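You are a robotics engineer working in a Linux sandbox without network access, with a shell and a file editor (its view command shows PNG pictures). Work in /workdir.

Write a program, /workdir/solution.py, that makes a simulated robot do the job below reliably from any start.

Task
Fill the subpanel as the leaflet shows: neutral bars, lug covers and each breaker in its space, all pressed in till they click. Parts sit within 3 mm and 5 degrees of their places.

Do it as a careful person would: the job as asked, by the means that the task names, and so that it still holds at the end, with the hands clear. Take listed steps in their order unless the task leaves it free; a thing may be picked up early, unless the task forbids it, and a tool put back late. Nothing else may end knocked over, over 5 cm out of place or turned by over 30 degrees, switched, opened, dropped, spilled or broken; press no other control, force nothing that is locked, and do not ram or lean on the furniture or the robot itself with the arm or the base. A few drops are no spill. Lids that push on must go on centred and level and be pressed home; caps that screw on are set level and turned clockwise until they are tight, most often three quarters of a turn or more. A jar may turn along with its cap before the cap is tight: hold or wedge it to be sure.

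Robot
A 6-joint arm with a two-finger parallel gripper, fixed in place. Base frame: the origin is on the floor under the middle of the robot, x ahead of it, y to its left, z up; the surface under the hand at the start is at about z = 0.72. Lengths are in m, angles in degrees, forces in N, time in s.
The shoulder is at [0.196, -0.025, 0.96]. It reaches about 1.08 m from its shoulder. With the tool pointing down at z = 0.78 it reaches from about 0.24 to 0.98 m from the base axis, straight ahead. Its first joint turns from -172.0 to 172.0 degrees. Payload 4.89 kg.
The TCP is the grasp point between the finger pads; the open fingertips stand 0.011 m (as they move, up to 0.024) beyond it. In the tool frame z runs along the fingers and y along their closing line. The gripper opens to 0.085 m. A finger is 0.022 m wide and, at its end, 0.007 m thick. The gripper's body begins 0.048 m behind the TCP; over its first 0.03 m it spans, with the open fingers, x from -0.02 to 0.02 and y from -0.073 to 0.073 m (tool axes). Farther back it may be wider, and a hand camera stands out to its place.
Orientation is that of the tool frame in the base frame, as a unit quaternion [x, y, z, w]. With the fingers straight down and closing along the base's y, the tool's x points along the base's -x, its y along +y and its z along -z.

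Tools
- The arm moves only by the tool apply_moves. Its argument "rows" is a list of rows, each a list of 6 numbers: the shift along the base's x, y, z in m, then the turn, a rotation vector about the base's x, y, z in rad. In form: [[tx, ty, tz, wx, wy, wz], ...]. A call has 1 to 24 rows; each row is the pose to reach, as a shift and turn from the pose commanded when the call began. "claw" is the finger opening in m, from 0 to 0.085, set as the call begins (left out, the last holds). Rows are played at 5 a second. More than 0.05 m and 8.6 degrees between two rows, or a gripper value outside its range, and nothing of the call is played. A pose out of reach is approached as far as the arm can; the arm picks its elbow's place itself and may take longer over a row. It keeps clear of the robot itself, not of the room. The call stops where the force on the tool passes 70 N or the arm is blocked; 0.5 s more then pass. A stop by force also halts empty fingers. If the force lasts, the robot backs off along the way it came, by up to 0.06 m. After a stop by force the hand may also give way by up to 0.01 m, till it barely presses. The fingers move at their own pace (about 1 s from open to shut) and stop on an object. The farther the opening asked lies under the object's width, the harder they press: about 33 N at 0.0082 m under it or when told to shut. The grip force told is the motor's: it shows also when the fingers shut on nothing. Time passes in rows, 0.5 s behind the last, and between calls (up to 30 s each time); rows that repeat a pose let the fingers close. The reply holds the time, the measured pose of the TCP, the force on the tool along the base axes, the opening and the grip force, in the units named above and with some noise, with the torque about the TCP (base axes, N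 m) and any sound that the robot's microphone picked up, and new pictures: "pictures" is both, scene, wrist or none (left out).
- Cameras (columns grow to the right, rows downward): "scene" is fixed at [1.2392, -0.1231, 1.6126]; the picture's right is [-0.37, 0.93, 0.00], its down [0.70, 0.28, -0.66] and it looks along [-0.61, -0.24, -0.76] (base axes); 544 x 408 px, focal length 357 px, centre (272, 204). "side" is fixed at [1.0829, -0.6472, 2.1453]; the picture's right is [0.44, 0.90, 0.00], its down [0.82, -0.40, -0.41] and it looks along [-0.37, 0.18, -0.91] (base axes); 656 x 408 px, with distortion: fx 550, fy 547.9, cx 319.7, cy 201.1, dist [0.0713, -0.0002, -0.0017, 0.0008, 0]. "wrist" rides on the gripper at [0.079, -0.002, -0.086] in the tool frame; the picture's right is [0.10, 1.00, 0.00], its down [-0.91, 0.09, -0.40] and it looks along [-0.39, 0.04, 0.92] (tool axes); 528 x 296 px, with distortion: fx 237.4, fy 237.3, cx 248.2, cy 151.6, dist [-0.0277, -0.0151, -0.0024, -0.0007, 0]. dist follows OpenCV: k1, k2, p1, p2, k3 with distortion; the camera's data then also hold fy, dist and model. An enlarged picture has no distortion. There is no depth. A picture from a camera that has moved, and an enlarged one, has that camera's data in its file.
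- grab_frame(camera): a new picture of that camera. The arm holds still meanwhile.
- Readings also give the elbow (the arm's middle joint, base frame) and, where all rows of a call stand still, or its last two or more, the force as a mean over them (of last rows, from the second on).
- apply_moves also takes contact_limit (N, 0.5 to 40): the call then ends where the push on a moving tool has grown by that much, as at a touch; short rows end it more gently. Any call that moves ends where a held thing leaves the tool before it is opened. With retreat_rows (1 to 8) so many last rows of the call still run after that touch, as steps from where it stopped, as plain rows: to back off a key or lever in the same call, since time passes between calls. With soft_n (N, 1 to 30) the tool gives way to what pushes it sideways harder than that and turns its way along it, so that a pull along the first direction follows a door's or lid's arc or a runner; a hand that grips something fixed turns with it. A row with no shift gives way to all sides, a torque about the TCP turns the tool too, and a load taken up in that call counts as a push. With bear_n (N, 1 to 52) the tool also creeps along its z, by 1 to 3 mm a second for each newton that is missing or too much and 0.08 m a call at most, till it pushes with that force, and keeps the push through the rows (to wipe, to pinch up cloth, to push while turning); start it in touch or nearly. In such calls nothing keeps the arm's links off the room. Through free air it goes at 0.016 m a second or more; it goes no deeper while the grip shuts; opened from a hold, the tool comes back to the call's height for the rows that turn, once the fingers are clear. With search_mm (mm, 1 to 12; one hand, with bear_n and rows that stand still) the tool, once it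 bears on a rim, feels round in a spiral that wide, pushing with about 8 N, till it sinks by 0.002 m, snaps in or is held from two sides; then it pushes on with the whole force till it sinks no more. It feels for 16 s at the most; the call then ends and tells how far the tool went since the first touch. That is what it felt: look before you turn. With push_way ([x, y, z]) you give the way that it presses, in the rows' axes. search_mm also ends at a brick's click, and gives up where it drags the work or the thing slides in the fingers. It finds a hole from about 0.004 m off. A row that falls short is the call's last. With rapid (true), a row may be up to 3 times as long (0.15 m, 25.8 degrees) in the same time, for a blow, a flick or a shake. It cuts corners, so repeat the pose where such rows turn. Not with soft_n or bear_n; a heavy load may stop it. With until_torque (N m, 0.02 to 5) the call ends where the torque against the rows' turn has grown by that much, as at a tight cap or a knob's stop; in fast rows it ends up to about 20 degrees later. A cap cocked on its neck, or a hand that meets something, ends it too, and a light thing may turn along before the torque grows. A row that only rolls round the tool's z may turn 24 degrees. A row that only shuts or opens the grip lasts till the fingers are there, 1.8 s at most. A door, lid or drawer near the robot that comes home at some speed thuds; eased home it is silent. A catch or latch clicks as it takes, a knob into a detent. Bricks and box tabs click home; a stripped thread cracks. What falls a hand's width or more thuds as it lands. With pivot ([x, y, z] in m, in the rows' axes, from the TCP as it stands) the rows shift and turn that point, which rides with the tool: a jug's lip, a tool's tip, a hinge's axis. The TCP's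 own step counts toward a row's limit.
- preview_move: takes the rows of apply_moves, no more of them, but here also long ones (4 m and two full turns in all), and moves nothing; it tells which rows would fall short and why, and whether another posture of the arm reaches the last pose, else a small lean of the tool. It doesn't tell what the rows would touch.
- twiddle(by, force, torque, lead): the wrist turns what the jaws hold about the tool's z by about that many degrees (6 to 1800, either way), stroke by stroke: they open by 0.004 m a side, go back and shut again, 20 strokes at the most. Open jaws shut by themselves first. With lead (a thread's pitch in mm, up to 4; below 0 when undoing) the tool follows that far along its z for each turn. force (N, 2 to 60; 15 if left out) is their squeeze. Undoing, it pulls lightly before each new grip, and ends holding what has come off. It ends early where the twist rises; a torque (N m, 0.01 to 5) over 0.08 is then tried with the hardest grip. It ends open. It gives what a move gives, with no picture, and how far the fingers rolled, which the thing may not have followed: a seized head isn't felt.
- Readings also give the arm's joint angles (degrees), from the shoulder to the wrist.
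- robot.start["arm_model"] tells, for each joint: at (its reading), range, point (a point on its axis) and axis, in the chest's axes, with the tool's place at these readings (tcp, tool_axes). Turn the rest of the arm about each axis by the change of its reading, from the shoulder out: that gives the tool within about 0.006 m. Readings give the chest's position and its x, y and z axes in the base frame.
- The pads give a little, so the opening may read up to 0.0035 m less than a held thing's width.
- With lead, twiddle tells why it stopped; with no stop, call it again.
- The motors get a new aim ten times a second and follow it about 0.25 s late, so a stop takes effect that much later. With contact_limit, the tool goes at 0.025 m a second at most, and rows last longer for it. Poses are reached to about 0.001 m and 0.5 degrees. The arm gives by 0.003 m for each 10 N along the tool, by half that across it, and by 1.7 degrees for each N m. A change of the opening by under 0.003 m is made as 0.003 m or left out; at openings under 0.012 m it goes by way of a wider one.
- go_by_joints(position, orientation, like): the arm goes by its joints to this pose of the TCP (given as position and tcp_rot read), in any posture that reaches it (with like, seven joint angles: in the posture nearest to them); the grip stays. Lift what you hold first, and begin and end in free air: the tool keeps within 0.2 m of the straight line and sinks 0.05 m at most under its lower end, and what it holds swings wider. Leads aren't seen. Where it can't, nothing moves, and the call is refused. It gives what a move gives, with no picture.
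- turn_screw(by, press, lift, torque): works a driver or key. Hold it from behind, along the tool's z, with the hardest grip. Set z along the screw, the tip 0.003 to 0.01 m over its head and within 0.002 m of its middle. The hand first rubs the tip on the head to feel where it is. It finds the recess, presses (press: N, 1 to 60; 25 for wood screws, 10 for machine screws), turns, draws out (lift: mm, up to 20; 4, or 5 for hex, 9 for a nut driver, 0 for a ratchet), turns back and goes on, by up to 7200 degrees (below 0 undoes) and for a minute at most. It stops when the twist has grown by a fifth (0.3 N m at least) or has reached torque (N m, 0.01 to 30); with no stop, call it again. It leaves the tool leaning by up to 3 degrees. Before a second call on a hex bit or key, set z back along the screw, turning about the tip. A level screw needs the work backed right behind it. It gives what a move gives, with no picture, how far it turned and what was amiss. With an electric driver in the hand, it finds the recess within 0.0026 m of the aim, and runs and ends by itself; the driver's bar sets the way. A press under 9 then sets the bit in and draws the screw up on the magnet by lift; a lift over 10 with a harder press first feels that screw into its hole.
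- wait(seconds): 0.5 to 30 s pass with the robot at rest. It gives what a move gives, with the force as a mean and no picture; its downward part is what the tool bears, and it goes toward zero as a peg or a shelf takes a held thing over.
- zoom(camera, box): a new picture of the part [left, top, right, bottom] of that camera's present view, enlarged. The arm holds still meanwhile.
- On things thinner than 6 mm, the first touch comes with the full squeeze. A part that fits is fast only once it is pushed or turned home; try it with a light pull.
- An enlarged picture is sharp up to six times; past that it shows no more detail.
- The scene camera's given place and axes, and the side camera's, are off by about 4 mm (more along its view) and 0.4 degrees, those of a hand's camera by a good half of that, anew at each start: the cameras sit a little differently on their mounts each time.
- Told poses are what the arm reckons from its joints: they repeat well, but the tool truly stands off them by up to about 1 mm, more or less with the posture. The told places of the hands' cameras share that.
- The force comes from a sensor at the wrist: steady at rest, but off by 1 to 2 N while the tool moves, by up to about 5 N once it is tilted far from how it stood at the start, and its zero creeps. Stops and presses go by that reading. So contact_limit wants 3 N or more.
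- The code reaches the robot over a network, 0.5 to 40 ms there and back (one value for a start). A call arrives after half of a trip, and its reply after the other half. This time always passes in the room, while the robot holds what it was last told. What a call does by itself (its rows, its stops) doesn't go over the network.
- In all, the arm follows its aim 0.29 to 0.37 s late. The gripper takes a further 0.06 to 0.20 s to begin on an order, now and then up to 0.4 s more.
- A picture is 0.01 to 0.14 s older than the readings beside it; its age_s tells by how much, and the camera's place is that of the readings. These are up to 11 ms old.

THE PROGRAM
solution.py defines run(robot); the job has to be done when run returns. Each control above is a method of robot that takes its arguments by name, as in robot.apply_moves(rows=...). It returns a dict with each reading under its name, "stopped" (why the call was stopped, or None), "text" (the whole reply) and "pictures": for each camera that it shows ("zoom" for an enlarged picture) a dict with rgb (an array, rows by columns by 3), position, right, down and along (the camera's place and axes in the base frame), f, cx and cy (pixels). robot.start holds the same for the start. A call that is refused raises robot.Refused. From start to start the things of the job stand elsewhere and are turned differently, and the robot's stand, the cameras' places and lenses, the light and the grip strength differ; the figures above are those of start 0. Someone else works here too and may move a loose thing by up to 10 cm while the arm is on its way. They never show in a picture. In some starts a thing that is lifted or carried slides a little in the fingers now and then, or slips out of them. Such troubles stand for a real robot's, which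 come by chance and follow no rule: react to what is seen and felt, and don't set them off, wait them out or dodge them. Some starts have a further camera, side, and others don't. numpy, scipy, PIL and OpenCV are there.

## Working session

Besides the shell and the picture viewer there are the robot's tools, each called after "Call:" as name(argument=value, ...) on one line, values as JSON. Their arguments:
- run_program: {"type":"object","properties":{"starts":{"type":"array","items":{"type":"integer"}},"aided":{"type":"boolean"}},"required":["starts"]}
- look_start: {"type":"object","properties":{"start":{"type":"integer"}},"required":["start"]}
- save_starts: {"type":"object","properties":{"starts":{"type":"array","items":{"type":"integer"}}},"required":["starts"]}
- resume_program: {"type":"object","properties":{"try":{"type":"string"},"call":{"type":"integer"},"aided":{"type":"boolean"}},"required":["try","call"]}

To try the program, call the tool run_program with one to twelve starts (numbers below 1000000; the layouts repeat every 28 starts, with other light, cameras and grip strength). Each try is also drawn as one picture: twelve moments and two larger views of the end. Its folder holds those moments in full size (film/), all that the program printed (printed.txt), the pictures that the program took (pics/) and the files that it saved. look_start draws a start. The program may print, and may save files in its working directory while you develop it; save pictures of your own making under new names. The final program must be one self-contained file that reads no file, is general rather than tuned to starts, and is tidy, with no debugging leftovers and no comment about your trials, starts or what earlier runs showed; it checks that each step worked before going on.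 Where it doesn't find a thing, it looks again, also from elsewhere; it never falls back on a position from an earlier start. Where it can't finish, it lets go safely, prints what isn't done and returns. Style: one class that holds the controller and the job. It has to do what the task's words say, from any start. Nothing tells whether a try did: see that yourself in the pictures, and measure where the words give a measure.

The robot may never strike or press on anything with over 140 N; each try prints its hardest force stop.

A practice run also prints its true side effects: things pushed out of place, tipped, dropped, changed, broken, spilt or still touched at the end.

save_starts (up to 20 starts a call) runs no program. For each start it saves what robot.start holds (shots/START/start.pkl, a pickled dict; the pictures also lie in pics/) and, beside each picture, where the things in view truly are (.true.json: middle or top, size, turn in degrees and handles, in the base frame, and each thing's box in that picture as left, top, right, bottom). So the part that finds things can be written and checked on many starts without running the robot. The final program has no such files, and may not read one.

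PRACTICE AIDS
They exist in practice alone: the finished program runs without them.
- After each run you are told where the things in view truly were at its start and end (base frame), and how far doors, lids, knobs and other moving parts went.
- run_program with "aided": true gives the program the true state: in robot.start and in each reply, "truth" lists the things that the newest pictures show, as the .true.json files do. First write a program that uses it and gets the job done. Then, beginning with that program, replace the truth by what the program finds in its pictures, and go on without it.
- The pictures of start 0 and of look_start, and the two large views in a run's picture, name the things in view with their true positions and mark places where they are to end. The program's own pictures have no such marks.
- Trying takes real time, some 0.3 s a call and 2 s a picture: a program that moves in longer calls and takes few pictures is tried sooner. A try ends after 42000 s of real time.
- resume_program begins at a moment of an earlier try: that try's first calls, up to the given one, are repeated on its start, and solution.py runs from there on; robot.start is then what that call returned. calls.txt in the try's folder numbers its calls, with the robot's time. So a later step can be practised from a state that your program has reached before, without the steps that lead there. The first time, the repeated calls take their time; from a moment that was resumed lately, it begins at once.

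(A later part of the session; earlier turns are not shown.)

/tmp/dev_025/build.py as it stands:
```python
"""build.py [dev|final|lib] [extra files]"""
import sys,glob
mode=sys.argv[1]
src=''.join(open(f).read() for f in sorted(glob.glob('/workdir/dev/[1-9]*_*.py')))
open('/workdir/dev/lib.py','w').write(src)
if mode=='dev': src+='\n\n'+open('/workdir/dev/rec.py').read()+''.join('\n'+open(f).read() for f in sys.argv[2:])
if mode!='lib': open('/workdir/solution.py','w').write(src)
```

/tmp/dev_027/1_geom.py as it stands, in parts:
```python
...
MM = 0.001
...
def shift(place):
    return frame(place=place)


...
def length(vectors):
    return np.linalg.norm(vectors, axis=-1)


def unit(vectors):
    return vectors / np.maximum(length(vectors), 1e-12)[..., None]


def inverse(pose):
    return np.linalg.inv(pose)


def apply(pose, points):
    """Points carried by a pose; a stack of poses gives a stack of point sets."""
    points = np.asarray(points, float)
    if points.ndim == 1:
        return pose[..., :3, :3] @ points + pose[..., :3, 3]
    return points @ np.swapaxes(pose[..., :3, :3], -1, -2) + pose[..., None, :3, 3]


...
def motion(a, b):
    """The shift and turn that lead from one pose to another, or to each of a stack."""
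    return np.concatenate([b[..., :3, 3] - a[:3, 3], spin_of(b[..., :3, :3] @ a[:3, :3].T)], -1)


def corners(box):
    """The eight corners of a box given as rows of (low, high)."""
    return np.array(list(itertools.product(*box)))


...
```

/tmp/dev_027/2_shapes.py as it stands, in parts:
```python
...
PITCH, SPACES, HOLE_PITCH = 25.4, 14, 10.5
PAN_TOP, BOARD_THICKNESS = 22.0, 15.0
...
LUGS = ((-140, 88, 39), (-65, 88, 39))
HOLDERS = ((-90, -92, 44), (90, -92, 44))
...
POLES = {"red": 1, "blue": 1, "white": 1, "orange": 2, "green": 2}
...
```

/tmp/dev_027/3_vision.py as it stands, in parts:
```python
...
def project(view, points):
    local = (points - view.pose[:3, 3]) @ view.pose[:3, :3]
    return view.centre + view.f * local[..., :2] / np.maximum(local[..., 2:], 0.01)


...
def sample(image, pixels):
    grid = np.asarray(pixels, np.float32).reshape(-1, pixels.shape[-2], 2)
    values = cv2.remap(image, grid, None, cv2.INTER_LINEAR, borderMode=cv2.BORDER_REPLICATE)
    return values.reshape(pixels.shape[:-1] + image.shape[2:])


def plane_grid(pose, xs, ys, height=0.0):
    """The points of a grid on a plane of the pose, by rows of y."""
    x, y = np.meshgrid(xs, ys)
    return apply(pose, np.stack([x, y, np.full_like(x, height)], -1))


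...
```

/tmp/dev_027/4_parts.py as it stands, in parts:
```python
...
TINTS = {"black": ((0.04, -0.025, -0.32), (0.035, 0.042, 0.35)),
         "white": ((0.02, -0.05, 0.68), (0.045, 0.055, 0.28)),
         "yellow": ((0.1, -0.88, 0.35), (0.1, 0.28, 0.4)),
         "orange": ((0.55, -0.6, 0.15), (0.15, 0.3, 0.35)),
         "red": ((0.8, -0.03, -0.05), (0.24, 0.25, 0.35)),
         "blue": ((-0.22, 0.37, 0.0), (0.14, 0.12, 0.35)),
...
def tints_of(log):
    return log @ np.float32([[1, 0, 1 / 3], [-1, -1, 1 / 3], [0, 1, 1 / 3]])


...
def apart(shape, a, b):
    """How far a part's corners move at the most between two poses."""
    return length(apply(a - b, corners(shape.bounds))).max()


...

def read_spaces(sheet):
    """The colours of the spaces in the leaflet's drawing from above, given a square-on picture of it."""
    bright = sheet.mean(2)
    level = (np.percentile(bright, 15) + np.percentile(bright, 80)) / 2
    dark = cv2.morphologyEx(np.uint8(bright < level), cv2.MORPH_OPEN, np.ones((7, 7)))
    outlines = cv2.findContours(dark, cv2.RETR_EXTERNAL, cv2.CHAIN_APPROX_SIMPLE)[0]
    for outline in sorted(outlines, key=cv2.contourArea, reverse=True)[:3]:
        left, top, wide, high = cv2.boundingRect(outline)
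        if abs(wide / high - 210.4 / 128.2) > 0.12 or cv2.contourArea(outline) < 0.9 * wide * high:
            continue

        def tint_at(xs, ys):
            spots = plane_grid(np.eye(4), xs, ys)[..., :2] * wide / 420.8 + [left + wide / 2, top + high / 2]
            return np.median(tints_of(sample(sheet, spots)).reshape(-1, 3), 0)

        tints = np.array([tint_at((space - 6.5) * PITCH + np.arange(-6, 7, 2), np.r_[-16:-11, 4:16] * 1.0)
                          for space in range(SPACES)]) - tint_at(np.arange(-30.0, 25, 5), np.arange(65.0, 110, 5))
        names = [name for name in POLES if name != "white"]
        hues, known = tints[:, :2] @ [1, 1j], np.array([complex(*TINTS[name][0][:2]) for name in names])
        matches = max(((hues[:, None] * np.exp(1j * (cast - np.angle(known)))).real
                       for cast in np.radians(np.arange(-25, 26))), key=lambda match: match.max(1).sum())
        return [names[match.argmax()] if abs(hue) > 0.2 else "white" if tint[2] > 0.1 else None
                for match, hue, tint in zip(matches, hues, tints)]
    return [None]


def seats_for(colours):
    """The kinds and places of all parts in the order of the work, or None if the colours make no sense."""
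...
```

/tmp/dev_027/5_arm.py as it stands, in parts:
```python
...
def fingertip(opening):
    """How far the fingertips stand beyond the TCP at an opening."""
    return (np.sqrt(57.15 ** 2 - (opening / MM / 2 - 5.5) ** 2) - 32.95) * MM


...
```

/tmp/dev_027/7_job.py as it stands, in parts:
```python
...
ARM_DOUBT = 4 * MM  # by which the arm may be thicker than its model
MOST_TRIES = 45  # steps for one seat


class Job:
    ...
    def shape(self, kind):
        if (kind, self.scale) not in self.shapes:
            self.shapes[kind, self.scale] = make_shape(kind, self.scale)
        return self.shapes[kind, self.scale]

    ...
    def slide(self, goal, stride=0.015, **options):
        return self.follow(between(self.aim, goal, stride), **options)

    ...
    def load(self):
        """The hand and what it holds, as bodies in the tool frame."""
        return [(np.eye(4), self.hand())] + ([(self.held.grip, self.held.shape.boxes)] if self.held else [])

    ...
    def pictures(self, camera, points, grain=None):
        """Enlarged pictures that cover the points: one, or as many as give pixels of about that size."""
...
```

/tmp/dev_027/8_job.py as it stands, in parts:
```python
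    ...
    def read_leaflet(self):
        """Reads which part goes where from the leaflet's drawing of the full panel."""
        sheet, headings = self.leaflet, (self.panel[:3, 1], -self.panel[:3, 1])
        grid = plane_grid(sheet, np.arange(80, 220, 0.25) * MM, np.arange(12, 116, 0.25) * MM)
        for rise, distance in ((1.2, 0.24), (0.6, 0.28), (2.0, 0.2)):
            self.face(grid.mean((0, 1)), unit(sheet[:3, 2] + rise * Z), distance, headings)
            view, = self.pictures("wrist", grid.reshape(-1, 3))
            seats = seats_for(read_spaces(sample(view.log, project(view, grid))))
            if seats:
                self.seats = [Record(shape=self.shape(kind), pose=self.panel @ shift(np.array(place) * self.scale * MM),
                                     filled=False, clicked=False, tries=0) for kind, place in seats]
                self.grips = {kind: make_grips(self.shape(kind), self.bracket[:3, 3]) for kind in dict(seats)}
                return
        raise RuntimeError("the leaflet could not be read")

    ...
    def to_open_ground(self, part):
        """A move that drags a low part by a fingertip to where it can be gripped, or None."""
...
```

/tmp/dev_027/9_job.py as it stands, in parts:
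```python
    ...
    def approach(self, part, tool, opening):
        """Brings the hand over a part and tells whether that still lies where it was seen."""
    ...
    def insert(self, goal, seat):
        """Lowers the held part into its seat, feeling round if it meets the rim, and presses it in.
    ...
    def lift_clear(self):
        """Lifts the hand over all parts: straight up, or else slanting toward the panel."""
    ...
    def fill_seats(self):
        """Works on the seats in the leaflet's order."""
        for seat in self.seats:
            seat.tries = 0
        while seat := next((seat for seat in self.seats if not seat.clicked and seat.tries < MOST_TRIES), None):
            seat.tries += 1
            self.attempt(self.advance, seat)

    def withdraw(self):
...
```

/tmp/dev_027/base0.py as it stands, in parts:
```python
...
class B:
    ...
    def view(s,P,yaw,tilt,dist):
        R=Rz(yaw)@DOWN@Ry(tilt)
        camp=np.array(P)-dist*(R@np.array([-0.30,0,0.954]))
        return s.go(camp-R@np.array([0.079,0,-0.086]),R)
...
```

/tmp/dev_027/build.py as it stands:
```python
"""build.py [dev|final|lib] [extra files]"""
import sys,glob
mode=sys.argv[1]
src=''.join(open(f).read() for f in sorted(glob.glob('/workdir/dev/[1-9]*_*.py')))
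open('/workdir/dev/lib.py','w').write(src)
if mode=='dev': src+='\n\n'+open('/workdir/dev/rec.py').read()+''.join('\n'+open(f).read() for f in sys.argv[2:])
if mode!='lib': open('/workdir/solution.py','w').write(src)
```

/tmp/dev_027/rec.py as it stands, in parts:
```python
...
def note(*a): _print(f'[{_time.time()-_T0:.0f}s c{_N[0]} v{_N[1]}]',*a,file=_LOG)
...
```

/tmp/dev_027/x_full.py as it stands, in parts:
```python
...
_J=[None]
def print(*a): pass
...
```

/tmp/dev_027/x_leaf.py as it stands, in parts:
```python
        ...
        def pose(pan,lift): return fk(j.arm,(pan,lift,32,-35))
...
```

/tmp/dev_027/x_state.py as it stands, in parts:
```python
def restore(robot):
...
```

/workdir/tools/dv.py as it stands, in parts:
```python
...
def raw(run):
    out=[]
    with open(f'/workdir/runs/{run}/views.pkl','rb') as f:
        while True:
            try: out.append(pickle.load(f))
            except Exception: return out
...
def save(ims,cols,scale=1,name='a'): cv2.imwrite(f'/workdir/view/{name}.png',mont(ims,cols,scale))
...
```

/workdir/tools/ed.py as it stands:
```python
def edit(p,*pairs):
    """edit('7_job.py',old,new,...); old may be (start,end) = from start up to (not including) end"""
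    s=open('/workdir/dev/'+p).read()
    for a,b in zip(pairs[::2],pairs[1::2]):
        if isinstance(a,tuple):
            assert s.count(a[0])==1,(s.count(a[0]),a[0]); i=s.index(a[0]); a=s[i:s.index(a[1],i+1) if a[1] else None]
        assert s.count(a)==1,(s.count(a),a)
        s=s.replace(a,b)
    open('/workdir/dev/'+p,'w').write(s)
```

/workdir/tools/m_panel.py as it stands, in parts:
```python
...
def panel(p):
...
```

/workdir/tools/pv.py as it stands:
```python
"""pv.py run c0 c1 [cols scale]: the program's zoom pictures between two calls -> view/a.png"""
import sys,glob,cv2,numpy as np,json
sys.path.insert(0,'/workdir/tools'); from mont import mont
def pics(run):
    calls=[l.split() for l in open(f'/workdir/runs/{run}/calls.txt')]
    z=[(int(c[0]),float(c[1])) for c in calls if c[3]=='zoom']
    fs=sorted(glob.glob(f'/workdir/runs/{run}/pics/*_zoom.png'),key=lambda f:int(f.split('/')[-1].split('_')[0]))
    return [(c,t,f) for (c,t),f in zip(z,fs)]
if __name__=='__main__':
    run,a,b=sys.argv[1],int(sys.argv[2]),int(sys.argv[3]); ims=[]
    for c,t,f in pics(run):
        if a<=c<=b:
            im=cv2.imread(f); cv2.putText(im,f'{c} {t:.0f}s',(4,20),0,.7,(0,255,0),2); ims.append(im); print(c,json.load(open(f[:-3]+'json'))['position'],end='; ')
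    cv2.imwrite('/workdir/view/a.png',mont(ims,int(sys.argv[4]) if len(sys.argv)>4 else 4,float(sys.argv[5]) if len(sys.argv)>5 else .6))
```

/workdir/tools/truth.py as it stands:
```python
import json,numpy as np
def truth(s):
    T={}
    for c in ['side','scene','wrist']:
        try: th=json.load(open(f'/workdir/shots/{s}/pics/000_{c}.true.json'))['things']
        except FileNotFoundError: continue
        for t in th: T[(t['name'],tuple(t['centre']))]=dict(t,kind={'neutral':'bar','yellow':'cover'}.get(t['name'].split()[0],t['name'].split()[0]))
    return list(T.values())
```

View /workdir/view/a.png

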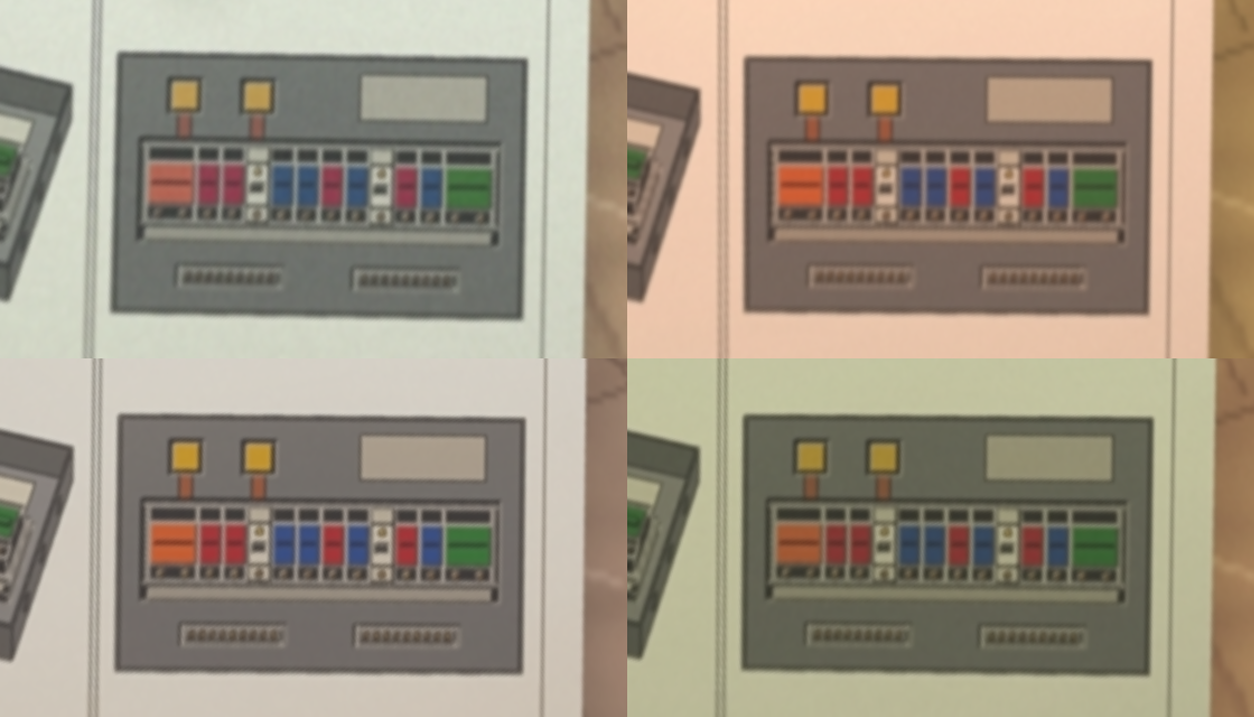

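```bash
cd /workdir && python3 - <<'E'
import sys; sys.path.insert(0,'/workdir/tools')
from dv import *
D=pickle.load(open('/workdir/tools/sheets.pkl','rb'))
A=[];T=[];Rr=[]
for s,sheet in D.items():
    bright = sheet.mean(2)
    level = (np.percentile(bright, 15) + np.percentile(bright, 80)) / 2
    dark = cv2.morphologyEx(np.uint8(bright < level), cv2.MORPH_OPEN, np.ones((7, 7)))
    outlines = cv2.findContours(dark, cv2.RETR_EXTERNAL, cv2.CHAIN_APPROX_SIMPLE)[0]
    outline=max(outlines,key=cv2.contourArea); left, top, wide, high = cv2.boundingRect(outline)
    Rr.append((wide/high-210.4/128.2,cv2.contourArea(outline)/wide/high,left,top))
    def tints_at(xs, ys):
        spots = plane_grid(np.eye(4), xs, ys)[..., :2] * wide / 420.8 + [left + wide / 2, top + high / 2]
        return np.median(tints_of(sample(sheet, spots)), 0)
    ys=np.r_[-16:-11, 4:16]*1.0
    grey=np.median(tints_at(np.arange(-30.0, 25, 5), np.arange(65.0, 110, 5)),0)
    tints=np.array([np.median(tints_at((k-6.5)*PITCH+np.arange(-6,7,2),ys),0) for k in range(14)])-grey
    seams=[length(np.ptp(tints_at((k-6)*PITCH+np.arange(-8,9),ys),axis=0)) for k in range(13)]
    A.append(seams); T.append(tints)
A=np.array(A);T=np.array(T)
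print(A.min(0));print(A.max(0)); R=A/np.median(A,1)[:,None]; print(R.min(0),R.max(0),sep='\n')
print(np.min(Rr,0),np.max(Rr,0))
for n,i in dict(o=[0,1],r=[2,3,7,10],w=[4,9],b=[5,6,8,11],g=[12,13]).items():
    t=T[:,i].reshape(-1,3); h=t[:,:2]@[1,1j]; print(n,t.min(0),t.max(0),'abs %.2f %.2f'%(abs(h).min(),abs(h).max()),'ang %.0f %.0f'%(np.degrees(np.angle(h)).min(),np.degrees(np.angle(h)).max()))
E
```

```text
[0.01 0.43 0.47 0.81 0.7  0.39 0.87 0.86 0.69 0.83 0.86 0.77 0.01]
[0.04 0.8  0.74 1.07 0.83 0.6  1.24 1.22 0.84 1.11 1.21 1.08 0.04]
[0.01 0.57 0.63 1.08 0.93 0.54 1.18 1.17 0.97 1.13 1.17 1.03 0.01]
[0.05 0.97 0.9  1.34 1.   0.73 1.5  1.47 1.   1.34 1.47 1.31 0.05]
[-0.09  0.95 97.   78.  ] [ -0.03   0.99 108.    92.  ]
o [ 0.38 -0.6  -0.17] [ 0.61 -0.09  0.01] abs 0.49 0.75 ang -54 -11
r [ 0.55 -0.25 -0.3 ] [ 0.84  0.24 -0.18] abs 0.56 0.85 ang -20 17
w [-0.05 -0.11  0.24] [ 0.05 -0.03  0.35] abs 0.05 0.12 ang -129 -45
b [-0.28  0.26 -0.24] [-0.12  0.49 -0.19] abs 0.33 0.55 ang 106 131
g [-0.57 -0.48 -0.32] [-0.34 -0.26 -0.24] abs 0.45 0.73 ang -147 -132
```

```bash
cd /workdir && python3 - <<'E'
import sys; sys.path.insert(0,'tools')
from ed import edit
edit('4_parts.py',('def read_spaces(sheet):',None),'''def find_drawing(sheet):
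    """The middle of the panel's drawing in a square-on picture of the leaflet and its pixels per mm, or None."""
    bright = sheet.mean(2)
    level = (np.percentile(bright, 15) + np.percentile(bright, 80)) / 2
    dark = cv2.morphologyEx(np.uint8(bright < level), cv2.MORPH_OPEN, np.ones((7, 7)))
    outlines = cv2.findContours(dark, cv2.RETR_EXTERNAL, cv2.CHAIN_APPROX_SIMPLE)[0]
    for outline in sorted(outlines, key=cv2.contourArea, reverse=True)[:3]:
        left, top, wide, high = cv2.boundingRect(outline)
        if abs(wide / high - 210.4 / 128.2) < 0.2 and cv2.contourArea(outline) > 0.87 * wide * high:
            return np.array([left + wide / 2, top + high / 2]), wide / 420.8
    return None


def read_breakers(sheet, middle, density):
    """The kinds and places of the breakers in the drawing, or None if it makes no sense.

    The lines between the breakers tell their sizes; the colour tells those of one size apart.
    """
    def profile(xs, ys=np.r_[-16:-11, 4:16]):
        spots = plane_grid(np.eye(4), xs, ys)[..., :2] * density + middle
        return np.median(tints_of(sample(sheet, spots)), 0)

    grey = np.median(profile(np.arange(-30.0, 25, 5), np.arange(65, 110, 5)), 0)
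    places, breakers = (np.arange(SPACES) - (SPACES - 1) / 2) * PITCH, []
    lines = [length(np.ptp(profile(x + PITCH / 2 + np.arange(-8, 9)), axis=0)) > 0.17 for x in places[:-1]]
    for xs in np.split(places, np.flatnonzero(lines) + 1):
        tint = np.median(profile(np.add.outer(xs, np.arange(-6, 7, 2)).ravel()), 0) - grey
        matches = {kind: tint[2] if kind == "white" else tint[:2] @ unit(np.array(TINTS[kind][0][:2]))
                   for kind, poles in POLES.items() if poles == len(xs)}
        if max(matches.values(), default=0) < 0.1:
            return None
        breakers.append((max(matches, key=matches.get), (xs.mean(), 0, PAN_TOP)))
    return breakers
''')
edit('8_job.py','''            seats = seats_for(read_spaces(sample(view.log, project(view, grid))))
            if seats:
''','''            picture = sample(view.log, project(view, grid))
            if (drawing := find_drawing(picture)) and (breakers := read_breakers(picture, *drawing)):
                seats = [("bar", place) for place in HOLDERS] + [("cover", place) for place in LUGS] + breakers
''')
edit('7_job.py','''MOST_TRIES = 45  # steps for one seat
''','''MOST_TRIES = 45  # steps for one seat
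PATIENCE = 4500  # seconds after which no further step is begun
''')
edit('9_job.py','''        while seat := next((seat for seat in self.seats if not seat.clicked and seat.tries < MOST_TRIES), None):
''','''        while seat := next((seat for seat in self.seats if not seat.clicked and seat.tries < MOST_TRIES), None):
            if self.reading["t"] > PATIENCE:
                return
''')
E
echo 'PATIENCE=2600' >> dev/x_full.py
python3 dev/build.py dev dev/x_full.py && python3 - <<'E'
import sys; sys.path.insert(0,'/workdir/tools')
from dv import *
import collections
D=pickle.load(open('/workdir/tools/sheets.pkl','rb'))
print(collections.Counter(str([(k[0],round(float(p[0]),1)) for k,p in read_breakers(x,*find_drawing(x))]) for x in D.values()))
E
```

```text
Counter({"[('o', -152.4), ('r', -114.3), ('r', -88.9), ('w', -63.5), ('b', -38.1), ('b', -12.7), ('r', 12.7), ('b', 38.1), ('w', 63.5), ('r', 88.9), ('b', 114.3), ('g', 152.4)]": 60})
```

Call:
run_program(starts=[1013,1016], aided=true)

```text
start 1013: the program ran to its end; ended at 2666 s after 1585 calls; force stops 0; side effects: sp breaker4 on the floor; picture: runs/028_start1013/film.png
truly, at the start (base frame, m): neutral bar middle [0.239, -0.563, 0.743], turned 112.0 degrees; neutral bar middle [0.62, -0.137, 0.746], turned -11.0 degrees; yellow lug cover middle [0.201, -0.645, 0.749], turned 10.0 degrees; yellow lug cover middle [0.702, 0.007, 0.741], turned 98.0 degrees; orange double breaker middle [0.681, -0.208, 0.77], turned -131.0 degrees; red breaker middle [0.414, -0.673, 0.77], turned -131.0 degrees; red breaker middle [0.243, -0.707, 0.77], turned 49.0 degrees; white breaker middle [0.346, -0.83, 0.75], turned -108.0 degrees; blue breaker middle [0.376, -0.716, 0.77],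 turned -131.0 degrees; blue breaker middle [0.726, -0.157, 0.77], turned -131.0 degrees; red breaker middle [0.79, -0.245, 0.77], turned -131.0 degrees; blue breaker middle [0.752, -0.288, 0.77], turned -131.0 degrees; white breaker middle [0.603, -0.021, 0.745], turned 139.0 degrees; red breaker middle [0.763, -0.114, 0.77], turned 50.0 degrees; blue breaker middle [0.281, -0.664, 0.77], turned 49.0 degrees; green double breaker middle [0.326, -0.612, 0.77], turned -131.0 degrees
truly, at the end (base frame, m): neutral bar middle [0.625, -0.404, 0.788], turned 49.0 degrees; neutral bar middle [0.513, -0.532, 0.788], turned -132.0 degrees; yellow lug cover middle [0.353, -0.455, 0.787], turned 49.0 degrees; yellow lug cover middle [0.4, -0.401, 0.787], turned 49.0 degrees; orange double breaker middle [0.408, -0.519, 0.791], turned 49.0 degrees; red breaker middle [0.431, -0.492, 0.792], turned 49.0 degrees; red breaker middle [0.447, -0.474, 0.791], turned 49.0 degrees; white breaker middle [0.919, -0.963, 0.015], turned -170.0 degrees; blue breaker middle [0.48, -0.438, 0.792], turned 49.0 degrees; blue breaker middle [0.527, -0.383, 0.791], turned 49.0 degrees; red breaker middle [0.511, -0.401, 0.791], turned 49.0 degrees; blue breaker middle [0.496, -0.419, 0.791], turned 49.0 degrees; white breaker middle [0.463, -0.456, 0.792], turned 49.0 degrees; red breaker middle [0.559, -0.347, 0.792], turned 49.0 degrees; blue breaker middle [0.575, -0.329, 0.791], turned 49.0 degrees; green double breaker middle [0.599, -0.302, 0.791], turned 49.0 degrees
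15 clicked

start 1016: the program ran to its end; ended at 1367 s after 719 calls; force stops 0; side effects: none; picture: runs/028_start1016/film.png
truly, at the start (base frame, m): neutral bar middle [0.286, -0.642, 0.743], turned 51.0 degrees; neutral bar middle [0.671, -0.055, 0.748], turned -40.0 degrees; yellow lug cover middle [0.251, -0.621, 0.737], turned 157.0 degrees; yellow lug cover middle [0.729, 0.081, 0.751], turned -174.0 degrees; orange double breaker middle [0.414, -0.532, 0.772], turned -128.0 degrees; red breaker middle [0.502, -0.589, 0.772], turned -130.0 degrees; red breaker middle [0.466, -0.632, 0.772], turned 50.0 degrees; white breaker middle [0.413, -0.767, 0.745], turned -130.0 degrees; blue breaker middle [0.371, -0.583, 0.772], turned 50.0 degrees; blue breaker middle [0.331, -0.702, 0.745], turned -130.0 degrees; red breaker middle [0.86, -0.158, 0.772], turned -130.0 degrees; blue breaker middle [0.824, -0.201, 0.772], turned -130.0 degrees; white breaker middle [0.76, -0.361, 0.751], turned -44.0 degrees; red breaker middle [0.83, -0.03, 0.772], turned -130.0 degrees; blue breaker middle [0.794, -0.073, 0.772], turned -130.0 degrees; green double breaker middle [0.752, -0.125, 0.772], turned -130.0 degrees
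truly, at the end (base frame, m): neutral bar middle [0.702, -0.319, 0.789], turned -130.0 degrees; neutral bar middle [0.595, -0.448, 0.789], turned -130.0 degrees; yellow lug cover middle [0.436, -0.377, 0.788], turned -130.0 degrees; yellow lug cover middle [0.481, -0.323, 0.788], turned 140.0 degrees; orange double breaker middle [0.492, -0.438, 0.792], turned 50.0 degrees; red breaker middle [0.514, -0.411, 0.793], turned 50.0 degrees; red breaker middle [0.53, -0.392, 0.792], turned 51.0 degrees; white breaker middle [0.62, -0.283, 0.792], turned 50.0 degrees; blue breaker middle [0.56, -0.356, 0.793], turned 50.0 degrees; blue breaker middle [0.651, -0.246, 0.793], turned 50.0 degrees; red breaker middle [0.635, -0.265, 0.793], turned 50.0 degrees; blue breaker middle [0.575, -0.337, 0.792], turned 50.0 degrees; white breaker middle [0.545, -0.374, 0.792], turned 50.0 degrees; red breaker middle [0.59, -0.319, 0.792], turned 50.0 degrees; blue breaker middle [0.605, -0.301, 0.793], turned 50.0 degrees; green double breaker middle [0.674, -0.219, 0.792], turned 50.0 degrees
16 clicked
```

```bash
cd /workdir && python3 tools/lg.py 028_start1013 028_start1016 && grep -n -A6 DRAG runs/028_start1013/log.txt | cut -c1-220; echo; grep -H DRAG runs/02[2-8]*/log.txt | cut -c6-150
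```

```text
028_start1013 {122/76 survey 16/16}. ba^1@-28,9L30w17>^3@-51,9L60 ba^3@-50,10L30w11>^2@-50,9L60. co^2@-37,7L15w26+12>SL15 co^2@44,12L26w26+6>S... wh^0@35,18L31w72+13>^0@44,20L30 wh^0@45,23L30w72+13>^2@45,23L60..... DRAGwh0@-42,-15 by [4 70] off28L30g12 {493/161 ! [heard: thud thud] [3.3 -3.2 8.1]} {510/173 search 3/4} {577/220 survey 3/4} {589/228 search 3/4} {606/240 search 3/4} {812/380 survey 3/4} {1051/542 survey 3/4}... {1585/868 LEFT [part 13 of the leaflet (white) is not pressed into its place]} {1585/868 END 2448.9860768318176 t 2665.6} {'v]searchpartsof': 49, 'v]surveypartsof': 4}
028_start1016 {135/83 survey 16/16}. ba^4@-43,2L31w17+6>^3@-40,24L45 ba^3@-40,23L60w11>SL30. {221/104 -> clicked False} {221/104 PRESS HOME cover} {233/104 -> True True}.... wh^0@8,-15w41>^2@-46,22L90.. bl^2@25,-10w41 {404/144 ERR row 8: SLIP [<lambda> pick slide] [251 -105 131]} {419/154 search 7/7}. re^2@30,-10w41 {451/161 ERR row 9: SLIP [<lambda> pick slide] [307 -105 140]} {473/174 search 6/6}.. wh^0@-44,-15L26w71+6g19>^0@-52,6L30 wh^0@-50,5L30w71+14>^2@-46,22L59. re^0@34,-9w71+14>^0@50,11 re^0@49,8L30w71+14>^2@46,22L60. bl^0@-44,-4L49w71+6>^2@-46,22L45.. {719/233 END 1376.7123458385468 t 1367.3} 
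228:[930s c487 v160] DRAG wh0 [-420. -159.   12.] by [ 4. 70.] off28 lean 30 gap 12
229-[940s c491 v161]     fit approach white sup 0.60 p0.95 n226 (-0.0 0.2 -0.0|0.5 0.0 -0.0) w0.0 true [0.5 0.5 1.3]
230-[956s c493 v161]    ! ['heard: thud, thud'] [3.3, -3.2, 8.1]
231-[979s c510 v173] search 3 parts of 4 
232-[1076s c577 v220] survey 3 parts of 4 
233-[1131s c589 v228] search 3 parts of 4 
234-[1213s c606 v240] search 3 parts of 4 

023_start58/log.txt:[1243s c541 v164] DRAG wh85 [-451. -141.   13.] by [-8. 70.] off30 lean 20 gap 12
023_start78/log.txt:[754s c309 v118] DRAG co85 [-432.  -92.   12.] by [-11.  39.] off11 lean 7 gap 25
023_start80/log.txt:[400s c158 v83] DRAG ba0 [-305.   61.    6.] by [-39.   9.] off2 lean 0 gap 30
025_start74/log.txt:[305s c125 v72] DRAG ba0 [-366.   64.    6.] by [40.  0.] off2 lean 0 gap 30
025_start81/log.txt:[1097s c478 v164] DRAG wh85 [-424. -134.   12.] by [-45.  54.] off26 lean 20 gap 20
025_start89/log.txt:[1135s c508 v180] DRAG wh85 [-420. -159.   12.] by [ 5. 70.] off24 lean 11 gap 12
028_start1013/log.txt:[930s c487 v160] DRAG wh0 [-420. -159.   12.] by [ 4. 70.] off28 lean 30 gap 12
```

```bash
cd /workdir && sed -n 12,82p dev/5_arm.py; cat tools/mock.py tools/lay.py dev/x_drag.py
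```

```text
LEAFLET_STAND = np.array([[[-216, 216], [166, 350], [-15, 66]], [[-213, 213], [260, 340], [60, 200]]]) * MM


def make_arm(start):
    """The lengths of the arm's links, from the model that the robot tells."""
    model = start["arm_model"]
    point, axis = np.array(model["point"]), np.array(model["axis"])

    def span(a, b):
        return length(np.cross(point[b] - point[a], axis[a]))

    return Record(origin=start["chest position"] + point[0], upper=span(1, 3), fore=span(3, 4),
                  aside=(point[5] - point[0]) @ axis[1], wrist=abs((point[6] - point[5]) @ axis[5]),
                  hand=(model["tcp"] - point[5]) @ axis[6])


def posture(arm, poses):
    """For tool poses: the joint angles, the play left to the arm as a length, and balls round the links."""
    hub = poses[:, :3, 3] - arm.hand * poses[:, :3, 2] - arm.origin
    radius = np.maximum(length(hub[:, :2]), 2 * arm.aside)
    pan = np.arctan2(hub[:, 1], hub[:, 0]) - np.arcsin(arm.aside / radius)
    plane = turn(Z, np.degrees(pan))
    out, left = plane[:, :, 0], plane[:, :, 1]
    local = np.swapaxes(plane, 1, 2) @ poses[:, :3, :3] @ DOWN
    pitch, lean = np.arctan2(local[:, 0, 2], local[:, 2, 2]), np.arcsin(np.clip(local[:, 1, 2], -1, 1))
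    roll = np.arctan2(-local[:, 1, 0], local[:, 1, 1])
    neck = np.cos(pitch)[:, None] * out - np.sin(pitch)[:, None] * Z
    wrist = hub - arm.wrist * neck - arm.aside * left
    bend = np.arccos(np.clip((length(wrist) ** 2 - arm.upper ** 2 - arm.fore ** 2) / (2 * arm.upper * arm.fore), -1, 1))
    lift = (np.arctan2(np.sum(wrist * out, 1), wrist[:, 2])
            - np.arctan2(arm.fore * np.sin(bend), arm.upper + arm.fore * np.cos(bend)))
    elbow = arm.upper * (np.sin(lift)[:, None] * out + np.cos(lift)[:, None] * Z)
    angles = np.degrees(np.column_stack([pan, lift, bend, lift + bend - pitch, lean + np.pi / 2, roll]))
    play = 5 * MM * np.minimum(angles - [-120, -30, 12, 19, 27, -172], [160, 85, 146, 179, 144, 172] - angles).min(1)
    forearm = unit(wrist - elbow)
    balls = [(share * elbow + 0.138 * left, 0.047) for share in np.linspace(0.45, 0.9, 10)]
    balls += [(share * elbow + aside * left, 0.08) for share, aside in ((0.923, 0.161), (0.973, 0.125), (1.02, 0.089))]
    balls += [(elbow + ahead * forearm + aside * left, 0.058)
              for ahead, aside in ((0, 0.032), (0.027, 0), (0.055, -0.033))]
    balls += [(elbow + share * (wrist - elbow), 0.046 if share < 0.85 else 0.055) for share in np.linspace(0.2, 1, 9)]
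    balls += [(wrist + aside * left, 0.048) for aside in (-0.02, 0.045, 0.09, arm.aside)]
    balls += [(hub - back * neck, 0.048) for back in (0.05, 0.12)]
    balls += [(hub + ahead * poses[:, :3, 2], 0.046) for ahead in (-0.02, 0.02, 0.06)]
    centres, radii = np.stack([ball for ball, _ in balls], 1), np.array([radius for _, radius in balls])
    play = np.minimum(play, length(np.linspace(elbow, wrist, 9)[..., :2] - POST).min(0) - 0.159)
    return angles, play, centres + arm.origin, radii


def fingertip(opening):
    """How far the fingertips stand beyond the TCP at an opening."""
    return (np.sqrt(57.15 ** 2 - (opening / MM / 2 - 5.5) ** 2) - 32.95) * MM


def hand_boxes(camera, opening, closing=None):
    """Boxes round the hand in the tool frame, the two pads first, as it goes from one opening to another."""
    closing = opening if closing is None else closing
    inner, face = closing / MM / 2, opening / MM / 2
    tip, drawn = fingertip(closing) / MM, fingertip(opening) / MM
    fingers = [((-11, 11), (inner, face + 7.3), (drawn - 37.5, tip)),
               ((-8, 8), (inner + 4, face + 14), (drawn - 20, tip - 8)),
               ((-9, 9), (inner + 4, face + 20), (drawn - 36, tip - 19)),
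               ((-19.5, 19.5), (inner - 2, face + 31), (-48, tip - 37))]
    boxes = [(x, sorted(side * np.array(y)), z) for x, y, z in fingers for side in (-1, 1)]
    x, y, z = camera / MM
    boxes += [((-14, 14), (-58, 58), (-50, -34)), ((-20, 20), (-73, 73), (-100, -48)),
              ((-32, 32), (-32, 32), (-160, -72)), ((-54, 42), (-20, 20), (-160, -80)),
              ((-20, 20), (-47, 47), (-160, -90)), ((30, x), (-12, 12), (z - 32, z - 4)),
              ((x - 16, x + 26), (y - 17, y + 17), (z - 32, z + 6))]
    return np.array(boxes) * MM


"""kinematic mock: runs fill_seats of the dev build with vision stubbed. mock.py starts.."""
import sys,os,pickle,time,re,importlib.util
sys.path.insert(0,'/workdir/tools')
from lg import brief,quiet
import t_plan,numpy as np
def one(s):
    os.makedirs(f'/tmp/mock{s}',exist_ok=True); os.chdir(f'/tmp/mock{s}')
    sp=importlib.util.spec_from_file_location('sol','/workdir/solution.py'); M=importlib.util.module_from_spec(sp); sp.loader.exec_module(M)
    j0=t_plan.setup(s)
    class R:
        start=j0.robot.start; Refused=KeyError
        def apply_moves(r,rows,claw=None,contact_limit=None,**k):
            rows=np.array(rows); d=np.diff(np.vstack([np.zeros(6),rows]),axis=0); Q=M.spin(np.vstack([np.zeros(3),rows[:,3:]]))
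            assert len(rows)<=24 and M.length(d[:,:3]).max()<.05 and M.angle_between(Q[1:],Q[:-1]).max()<8.6,(len(rows),d)
            T=j.aim; T=M.frame(M.spin(rows[-1,3:])@T[:3,:3],T[:3,3]+rows[-1,:3]); w=j.reading['width']; txt=''
            if claw is not None: w=claw or (r.move.width if j.tag=='pick' else 0)
            if sys._getframe(4).f_code.co_name=='press': txt='heard: snap'; T=j.tool
            return dict(j.reading,position=T[:3,3],tcp_rot=M.Rotation.from_matrix(T[:3,:3]).as_quat(),width=w,text=txt,stopped='as much as was asked' if j.tag=='drag' and contact_limit else None)
    r=R(); j=M._J[0]=M.Job(M.Rec(r))
    for k,v in vars(j0).items():
        if k!='robot': setattr(j,k,v)
    T=j.panel@M.frame(M.DOWN,[.3,0,.2]); j.reading=dict(j.reading,position=T[:3,3],tcp_rot=M.Rotation.from_matrix(T[:3,:3]).as_quat())
    j.aim=j.tool; j.tag=''
    for p in j.parts: p.looked_twice=False
    dr=M.Job.drag
    def drag(j,p,t,o,w): dr(j,p,t,o,w); p.pose=M.shift(w)@p.pose; j.parts.append(p)
    M.Job.drag=drag; M.Job.missing=lambda j:[]
    pk=M.Job.pick
    def pick(j,m): r.move=m; return pk(j,m)
    sd=M.Job.set_down
    def set_down(j,g): p=j.held; sd(j,g); p.pose=g
    M.Job.pick=pick; M.Job.set_down=set_down; M.Job.pictures=lambda *a:[]; M.refine=lambda sh,p,*a:p
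    M.refit=lambda sh,p,*a:M.Record(pose=p,support=1,sure=True,paint=1)
    M.Job.search=M.Job.check_part=lambda *a:None; M.Job.search_everywhere=lambda j:M.note('NOMOVE')
    t=time.time(); j.fill_seats(); j.withdraw(); out=[]
    for l in open('log.txt'):
        if re.search('PICK|DOWN|SEAT|DRAG',l): out.append(brief(l))
        elif 'ERR' in l: out.append('<%s>'%re.sub("[',]",'',l.split('ERR ')[1].strip())[-70:])
        elif 'NOMOVE' in l or 'AWAY' in l: out.append(l.split()[-1])
    print(s,'%d/%d %.0fs c%d'%(sum(x.clicked for x in j.seats),len(j0.parts),time.time()-t,M._N[0]),quiet(' '.join(k+('x%d'%n if (n:=len(list(g)))>1 else '') for k,g in M.itertools.groupby(out)))[:700],flush=True)
if __name__=='__main__':
    for s in sys.argv[1:]: one(int(s))
"""approximate layouts from truth files"""
import sys; sys.path.insert(0,'/workdir/tools')
from dv import *
C=pickle.load(open('/workdir/tools/coarse.pkl','rb'))
SL=np.array([(g*x,y) for g in(1,-1) for x,y in[(283,0),(355,0),(414.5,0),(270,-112),(330,-112),(389.5,-112)]])*MM@[1,1j]
def layout(s):
    S=pickle.load(open(f'/workdir/shots/{s}/start.pkl','rb')); j=job(dict(start=S)); T=truth(s)
    up=[t for t in T if t['kind'] in POLES and t['tilt']==0]; c=np.array([t['centre'] for t in up]); p=c[:,:2]@[1,1j]
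    a=complex(*C[s][0][:2,0])*C[s][2]; b=complex(*C[s][0][:2,3])
    for lim in(.04,.02,.008,.004):
        d=abs(p[:,None]-(a*SL+b)); k=d.min(1)<lim; q=SL[d.argmin(1)][k]
        a,b=np.linalg.lstsq(np.c_[q,np.ones(len(q))],p[k],rcond=None)[0]
    j.scale=abs(a); j.panel=frame(turn(Z,np.degrees(np.angle(a))),[b.real,b.imag,np.median(c[:,2])-.0341*j.scale]); j.leaflet=j.panel@LEAFLET
    return j,T,k.sum()
def far_holds(opening):
    leans = np.array([(0, 0)] + list(itertools.product((7,14), range(0, 360, 30))))
    turns = (spin(np.radians(leans[:, :1]) * (turn(Z, leans[:, 1]) @ X))[:, None] @ turn(Z, np.arange(0, 360, 15)) @ DOWN).reshape(-1,3,3)
    out=[]
    for side in (-1,1):
        C=corners([(-11*MM,11*MM),side*(opening/2+np.array([0,7.3*MM])),[fingertip(opening)]])
        h=turns[:,2]@C.T; low=h<h.min(1,keepdims=True)+.5*MM
        out.append(frame(turns)@shift(-(low@C)/low.sum(1)[:,None]))
    return np.concatenate(out)
def run(robot):
    j=_J[0]=restore(robot); j.tag='x'
    p=[p for p in j.parts if p.shape.kind=='white'][0]; j.least_gap=.008; sh=p.shape; up=UPS[way_up(p.pose)]
    solids=make_solids(j.bodies(p)); own=make_solids([(p.pose,sh.boxes)])
    tops=sh.skin[sh.normals@up>.9]; tops=apply(p.pose,tops[tops@up>np.max(tops@up)-.002]); H=far_holds(OPEN)
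    for q in tops[np.argsort(length(tops-tops.mean(0)))]:
        T=shift(q)@H; c=j.arm_costs(T,solids)+j.arm_costs(shift(-.005*Z)@T,solids); T=T[np.argsort(c)[:np.isfinite(c).sum()]]
        if len(T):
            T=T[(box_gaps(T,j.hand(OPEN),solids)>.008)&(box_gaps(shift(.003*Z)@T,j.hand(OPEN),own)>0)]
            if len(T): break
    t=T[0]; w=j.panel[:3,:3]@unit(np.array([-.1,1,0])); note('off centre',(q-tops.mean(0))@j.panel[:3,:3]*1000,'gap',_gap(j,t))
    def where():
        j.pictures('wrist',apply(p.pose,corners(p.shape.bounds+[-.03,.03]))); return _true(p.shape,p.pose)
    j.approach(p,t,OPEN); f0=j.force; note('f0',f0,'lean',_lean(t),'tooly',t[:3,1]@j.panel[:3,:3],'w',w@j.panel[:3,:3])
    j.slide(shift(-8*MM*Z)@t,2*MM,contact_limit=4); A=np.column_stack([w,np.cross(Z,w),Z]); T0=j.tool
    note('touch',(j.force-f0)@A,motion(t,j.tool)[:3]*1000,where())
    for N in (7,12,20):
        j.command(np.zeros((6,6)),bear_n=N,push_way=[0,0,-1]); note('N',N,(j.force-f0)@A,motion(T0,j.tool)[:3]@A*1000)
        for k in range(2):
            j.slide(shift(6*MM*w)@j.aim,1*MM,bear_n=N,push_way=[0,0,-1]); note('  ',(j.force-f0)@A,motion(T0,j.tool)[:3]@A*1000,where(),j.reading['width'])
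    j.lift_clear()
```

```bash
cd /workdir && python3 tools/embed.py 028_start1013 487 && cat > dev/x_drag2.py <<'E'
def run(robot):
    j=_J[0]=restore(robot); j.tag='x'
    p=[p for p in j.parts if p.shape.kind=='white'][0]; j.least_gap=.008; sh=p.shape
    got=[]; j.drag=lambda *a:got.append(a); j.to_open_ground(p)(); _,t,o,w=got[0]; A=j.panel[:3,:3]
    note('touch in part',apply(inverse(p.pose)@t,corners([(-.011,.011),(-.0073,.0073),[fingertip(0)]]))*1000,'tool axes',(A.T@t[:3,:3]).T,'part axes',(A.T@p.pose[:3,:3]).T)
    def where():
        j.pictures('scene',apply(p.pose,corners(p.shape.bounds+[-.03,.03])))
        j.pictures('wrist',apply(p.pose,corners(p.shape.bounds+[-.02,.02]))); T=j.robot.truth; T=T['things'] if isinstance(T,dict) else T
        return min([(np.array(x['centre'])-apply(p.pose,sh.centre))@A*1000 for x in T if 'centre' in x],key=length,default=None)
    hold=inverse(p.pose)@t; j.approach(p,t,o); f0=j.force
    j.slide(shift(-15*MM*Z)@p.pose@hold,4*MM,contact_limit=5); T0=j.tool
    note('touch',(j.force-f0)@A,motion(t,j.tool)[:3]@A*1000,where())
    for k in range(8):
        j.slide(shift(w/12)@j.aim,3.5*MM,bear_n=9,push_way=[0,0,-1]); note('  ',(j.force-f0)@A,motion(T0,j.tool)[:3]@A*1000,where())
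    j.lift_clear()
E
python3 dev/build.py dev dev/x_full.py dev/x_state.py dev/x_drag2.py
```

```text
call 487
```

Call:
resume_program(try="028_start1013", call=487, aided=true)

```text
start 1013: the program ran to its end; ended at 913 s after 32 calls; force stops 0; side effects: none; picture: runs/029_start1013/film.png
truly, at the start (base frame, m): neutral bar middle [0.239, -0.563, 0.743], turned 112.0 degrees; neutral bar middle [0.62, -0.137, 0.746], turned -11.0 degrees; yellow lug cover middle [0.201, -0.645, 0.749], turned 10.0 degrees; yellow lug cover middle [0.702, 0.007, 0.741], turned 98.0 degrees; orange double breaker middle [0.681, -0.208, 0.77], turned -131.0 degrees; red breaker middle [0.414, -0.673, 0.77], turned -131.0 degrees; red breaker middle [0.243, -0.707, 0.77], turned 49.0 degrees; white breaker middle [0.346, -0.83, 0.75], turned -108.0 degrees; blue breaker middle [0.376, -0.716, 0.77], turned -131.0 degrees; blue breaker middle [0.726, -0.157, 0.77], turned -131.0 degrees; red breaker middle [0.79, -0.245, 0.77], turned -131.0 degrees; blue breaker middle [0.752, -0.288, 0.77], turned -131.0 degrees; white breaker middle [0.603, -0.021, 0.745], turned 139.0 degrees; red breaker middle [0.763, -0.114, 0.77], turned 50.0 degrees; blue breaker middle [0.281, -0.664, 0.77], turned 49.0 degrees; green double breaker middle [0.326, -0.612, 0.77], turned -131.0 degrees
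truly, at the end (base frame, m): neutral bar middle [0.625, -0.404, 0.788], turned 49.0 degrees; neutral bar middle [0.512, -0.532, 0.788], turned -132.0 degrees; yellow lug cover middle [0.353, -0.455, 0.787], turned 49.0 degrees; yellow lug cover middle [0.4, -0.401, 0.787], turned 49.0 degrees; orange double breaker middle [0.408, -0.519, 0.791], turned 49.0 degrees; red breaker middle [0.431, -0.492, 0.792], turned 49.0 degrees; red breaker middle [0.447, -0.474, 0.791], turned 49.0 degrees; white breaker middle [0.351, -0.808, 0.75], turned -41.0 degrees; blue breaker middle [0.48, -0.438, 0.792], turned 49.0 degrees; blue breaker middle [0.527, -0.383, 0.791], turned 49.0 degrees; red breaker middle [0.511, -0.401, 0.791], turned 49.0 degrees; blue breaker middle [0.495, -0.419, 0.791], turned 49.0 degrees; white breaker middle [0.463, -0.456, 0.792], turned 49.0 degrees; red breaker middle [0.763, -0.114, 0.77], turned 50.0 degrees; blue breaker middle [0.281, -0.664, 0.77], turned 49.0 degrees; green double breaker middle [0.326, -0.612, 0.77], turned -131.0 degrees
```

```bash
cd /workdir && cat runs/029_start1013/log.txt | cut -c1-200; python3 tools/pv.py 029_start1013 0 9999 5 0.48 > /dev/null; head -3 runs/029_start1013/calls.txt; ls runs/029_start1013/pics | wc -l; python3 - <<'E'
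import sys; sys.path.insert(0,'/workdir/tools')
from dv import *
R=raw('029_start1013'); I=[cv2.imdecode(d['png'],1)[...,::-1].copy() for d in R]
save([I[i] for i in (1,5,9,17,2,6,10,18)],4,.6)
E
```

```text
[975s c0 v0] touch in part [[ 19.1  -11.23  33.48]
 [ 11.8  -21.85  40.35]
 [ 19.1  -23.19  15.01]
 [ 11.8  -33.8   21.88]] tool axes [[-0.95  0.32 -0.  ]
 [ 0.28  0.82 -0.5 ]
 [-0.16 -0.47 -0.87]] part axes [[ 0.    0.    1.  ]
 [ 0.25 -0.97 -0.  ]
 [ 0.97  0.25 -0.  ]]
[991s c4 v1]     fit approach white sup 0.78 p0.90 n157 (-0.0 -0.1 -0.3|0.2 0.0 -0.0) w0.0 true [0.5 0.7 1.6]
[997s c7 v3] touch [0. 0. 0.] [ 1.64  5.69 -1.16] [ 1.76 -0.27 -0.48]
[1002s c10 v5]    [-0.48 -4.15  8.6 ] [ 0.22  4.59 -0.1 ] [-0.23  1.98  0.52]
[1006s c13 v7]    [ 1.1  -1.56  9.9 ] [ 1.92 11.14 -0.2 ] [21.76 13.33  0.52]
[1011s c16 v9]    [-0.12 -1.83  4.6 ] [ 1.66 17.04 -3.2 ] [20.34 13.42  0.52]
[1015s c19 v11]    [-0.5  -0.04 -0.2 ] [ 1.71 23.34 -9.1 ] [21.58 10.5   0.52]
[1018s c22 v13]    [-0.24 -0.48 -0.4 ] [  1.98  29.85 -19.8 ] [21.58 10.5   0.52]
[1021s c25 v15]    [-0.2  -4.31 12.3 ] [  2.15  33.59 -23.9 ] [21.58 10.5   0.52]
[1026s c28 v17]    [-0.46 -3.87  8.1 ] [  2.39  39.53 -23.7 ] [21.58 10.5   0.52]
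[1030s c31 v19]    [-0.49 -4.29  8.8 ] [  3.36  44.78 -23.8 ] [21.58 10.5   0.52]
1 0.1 s zoom
2 3.4 s zoom
3 5.3 s zoom
38
```

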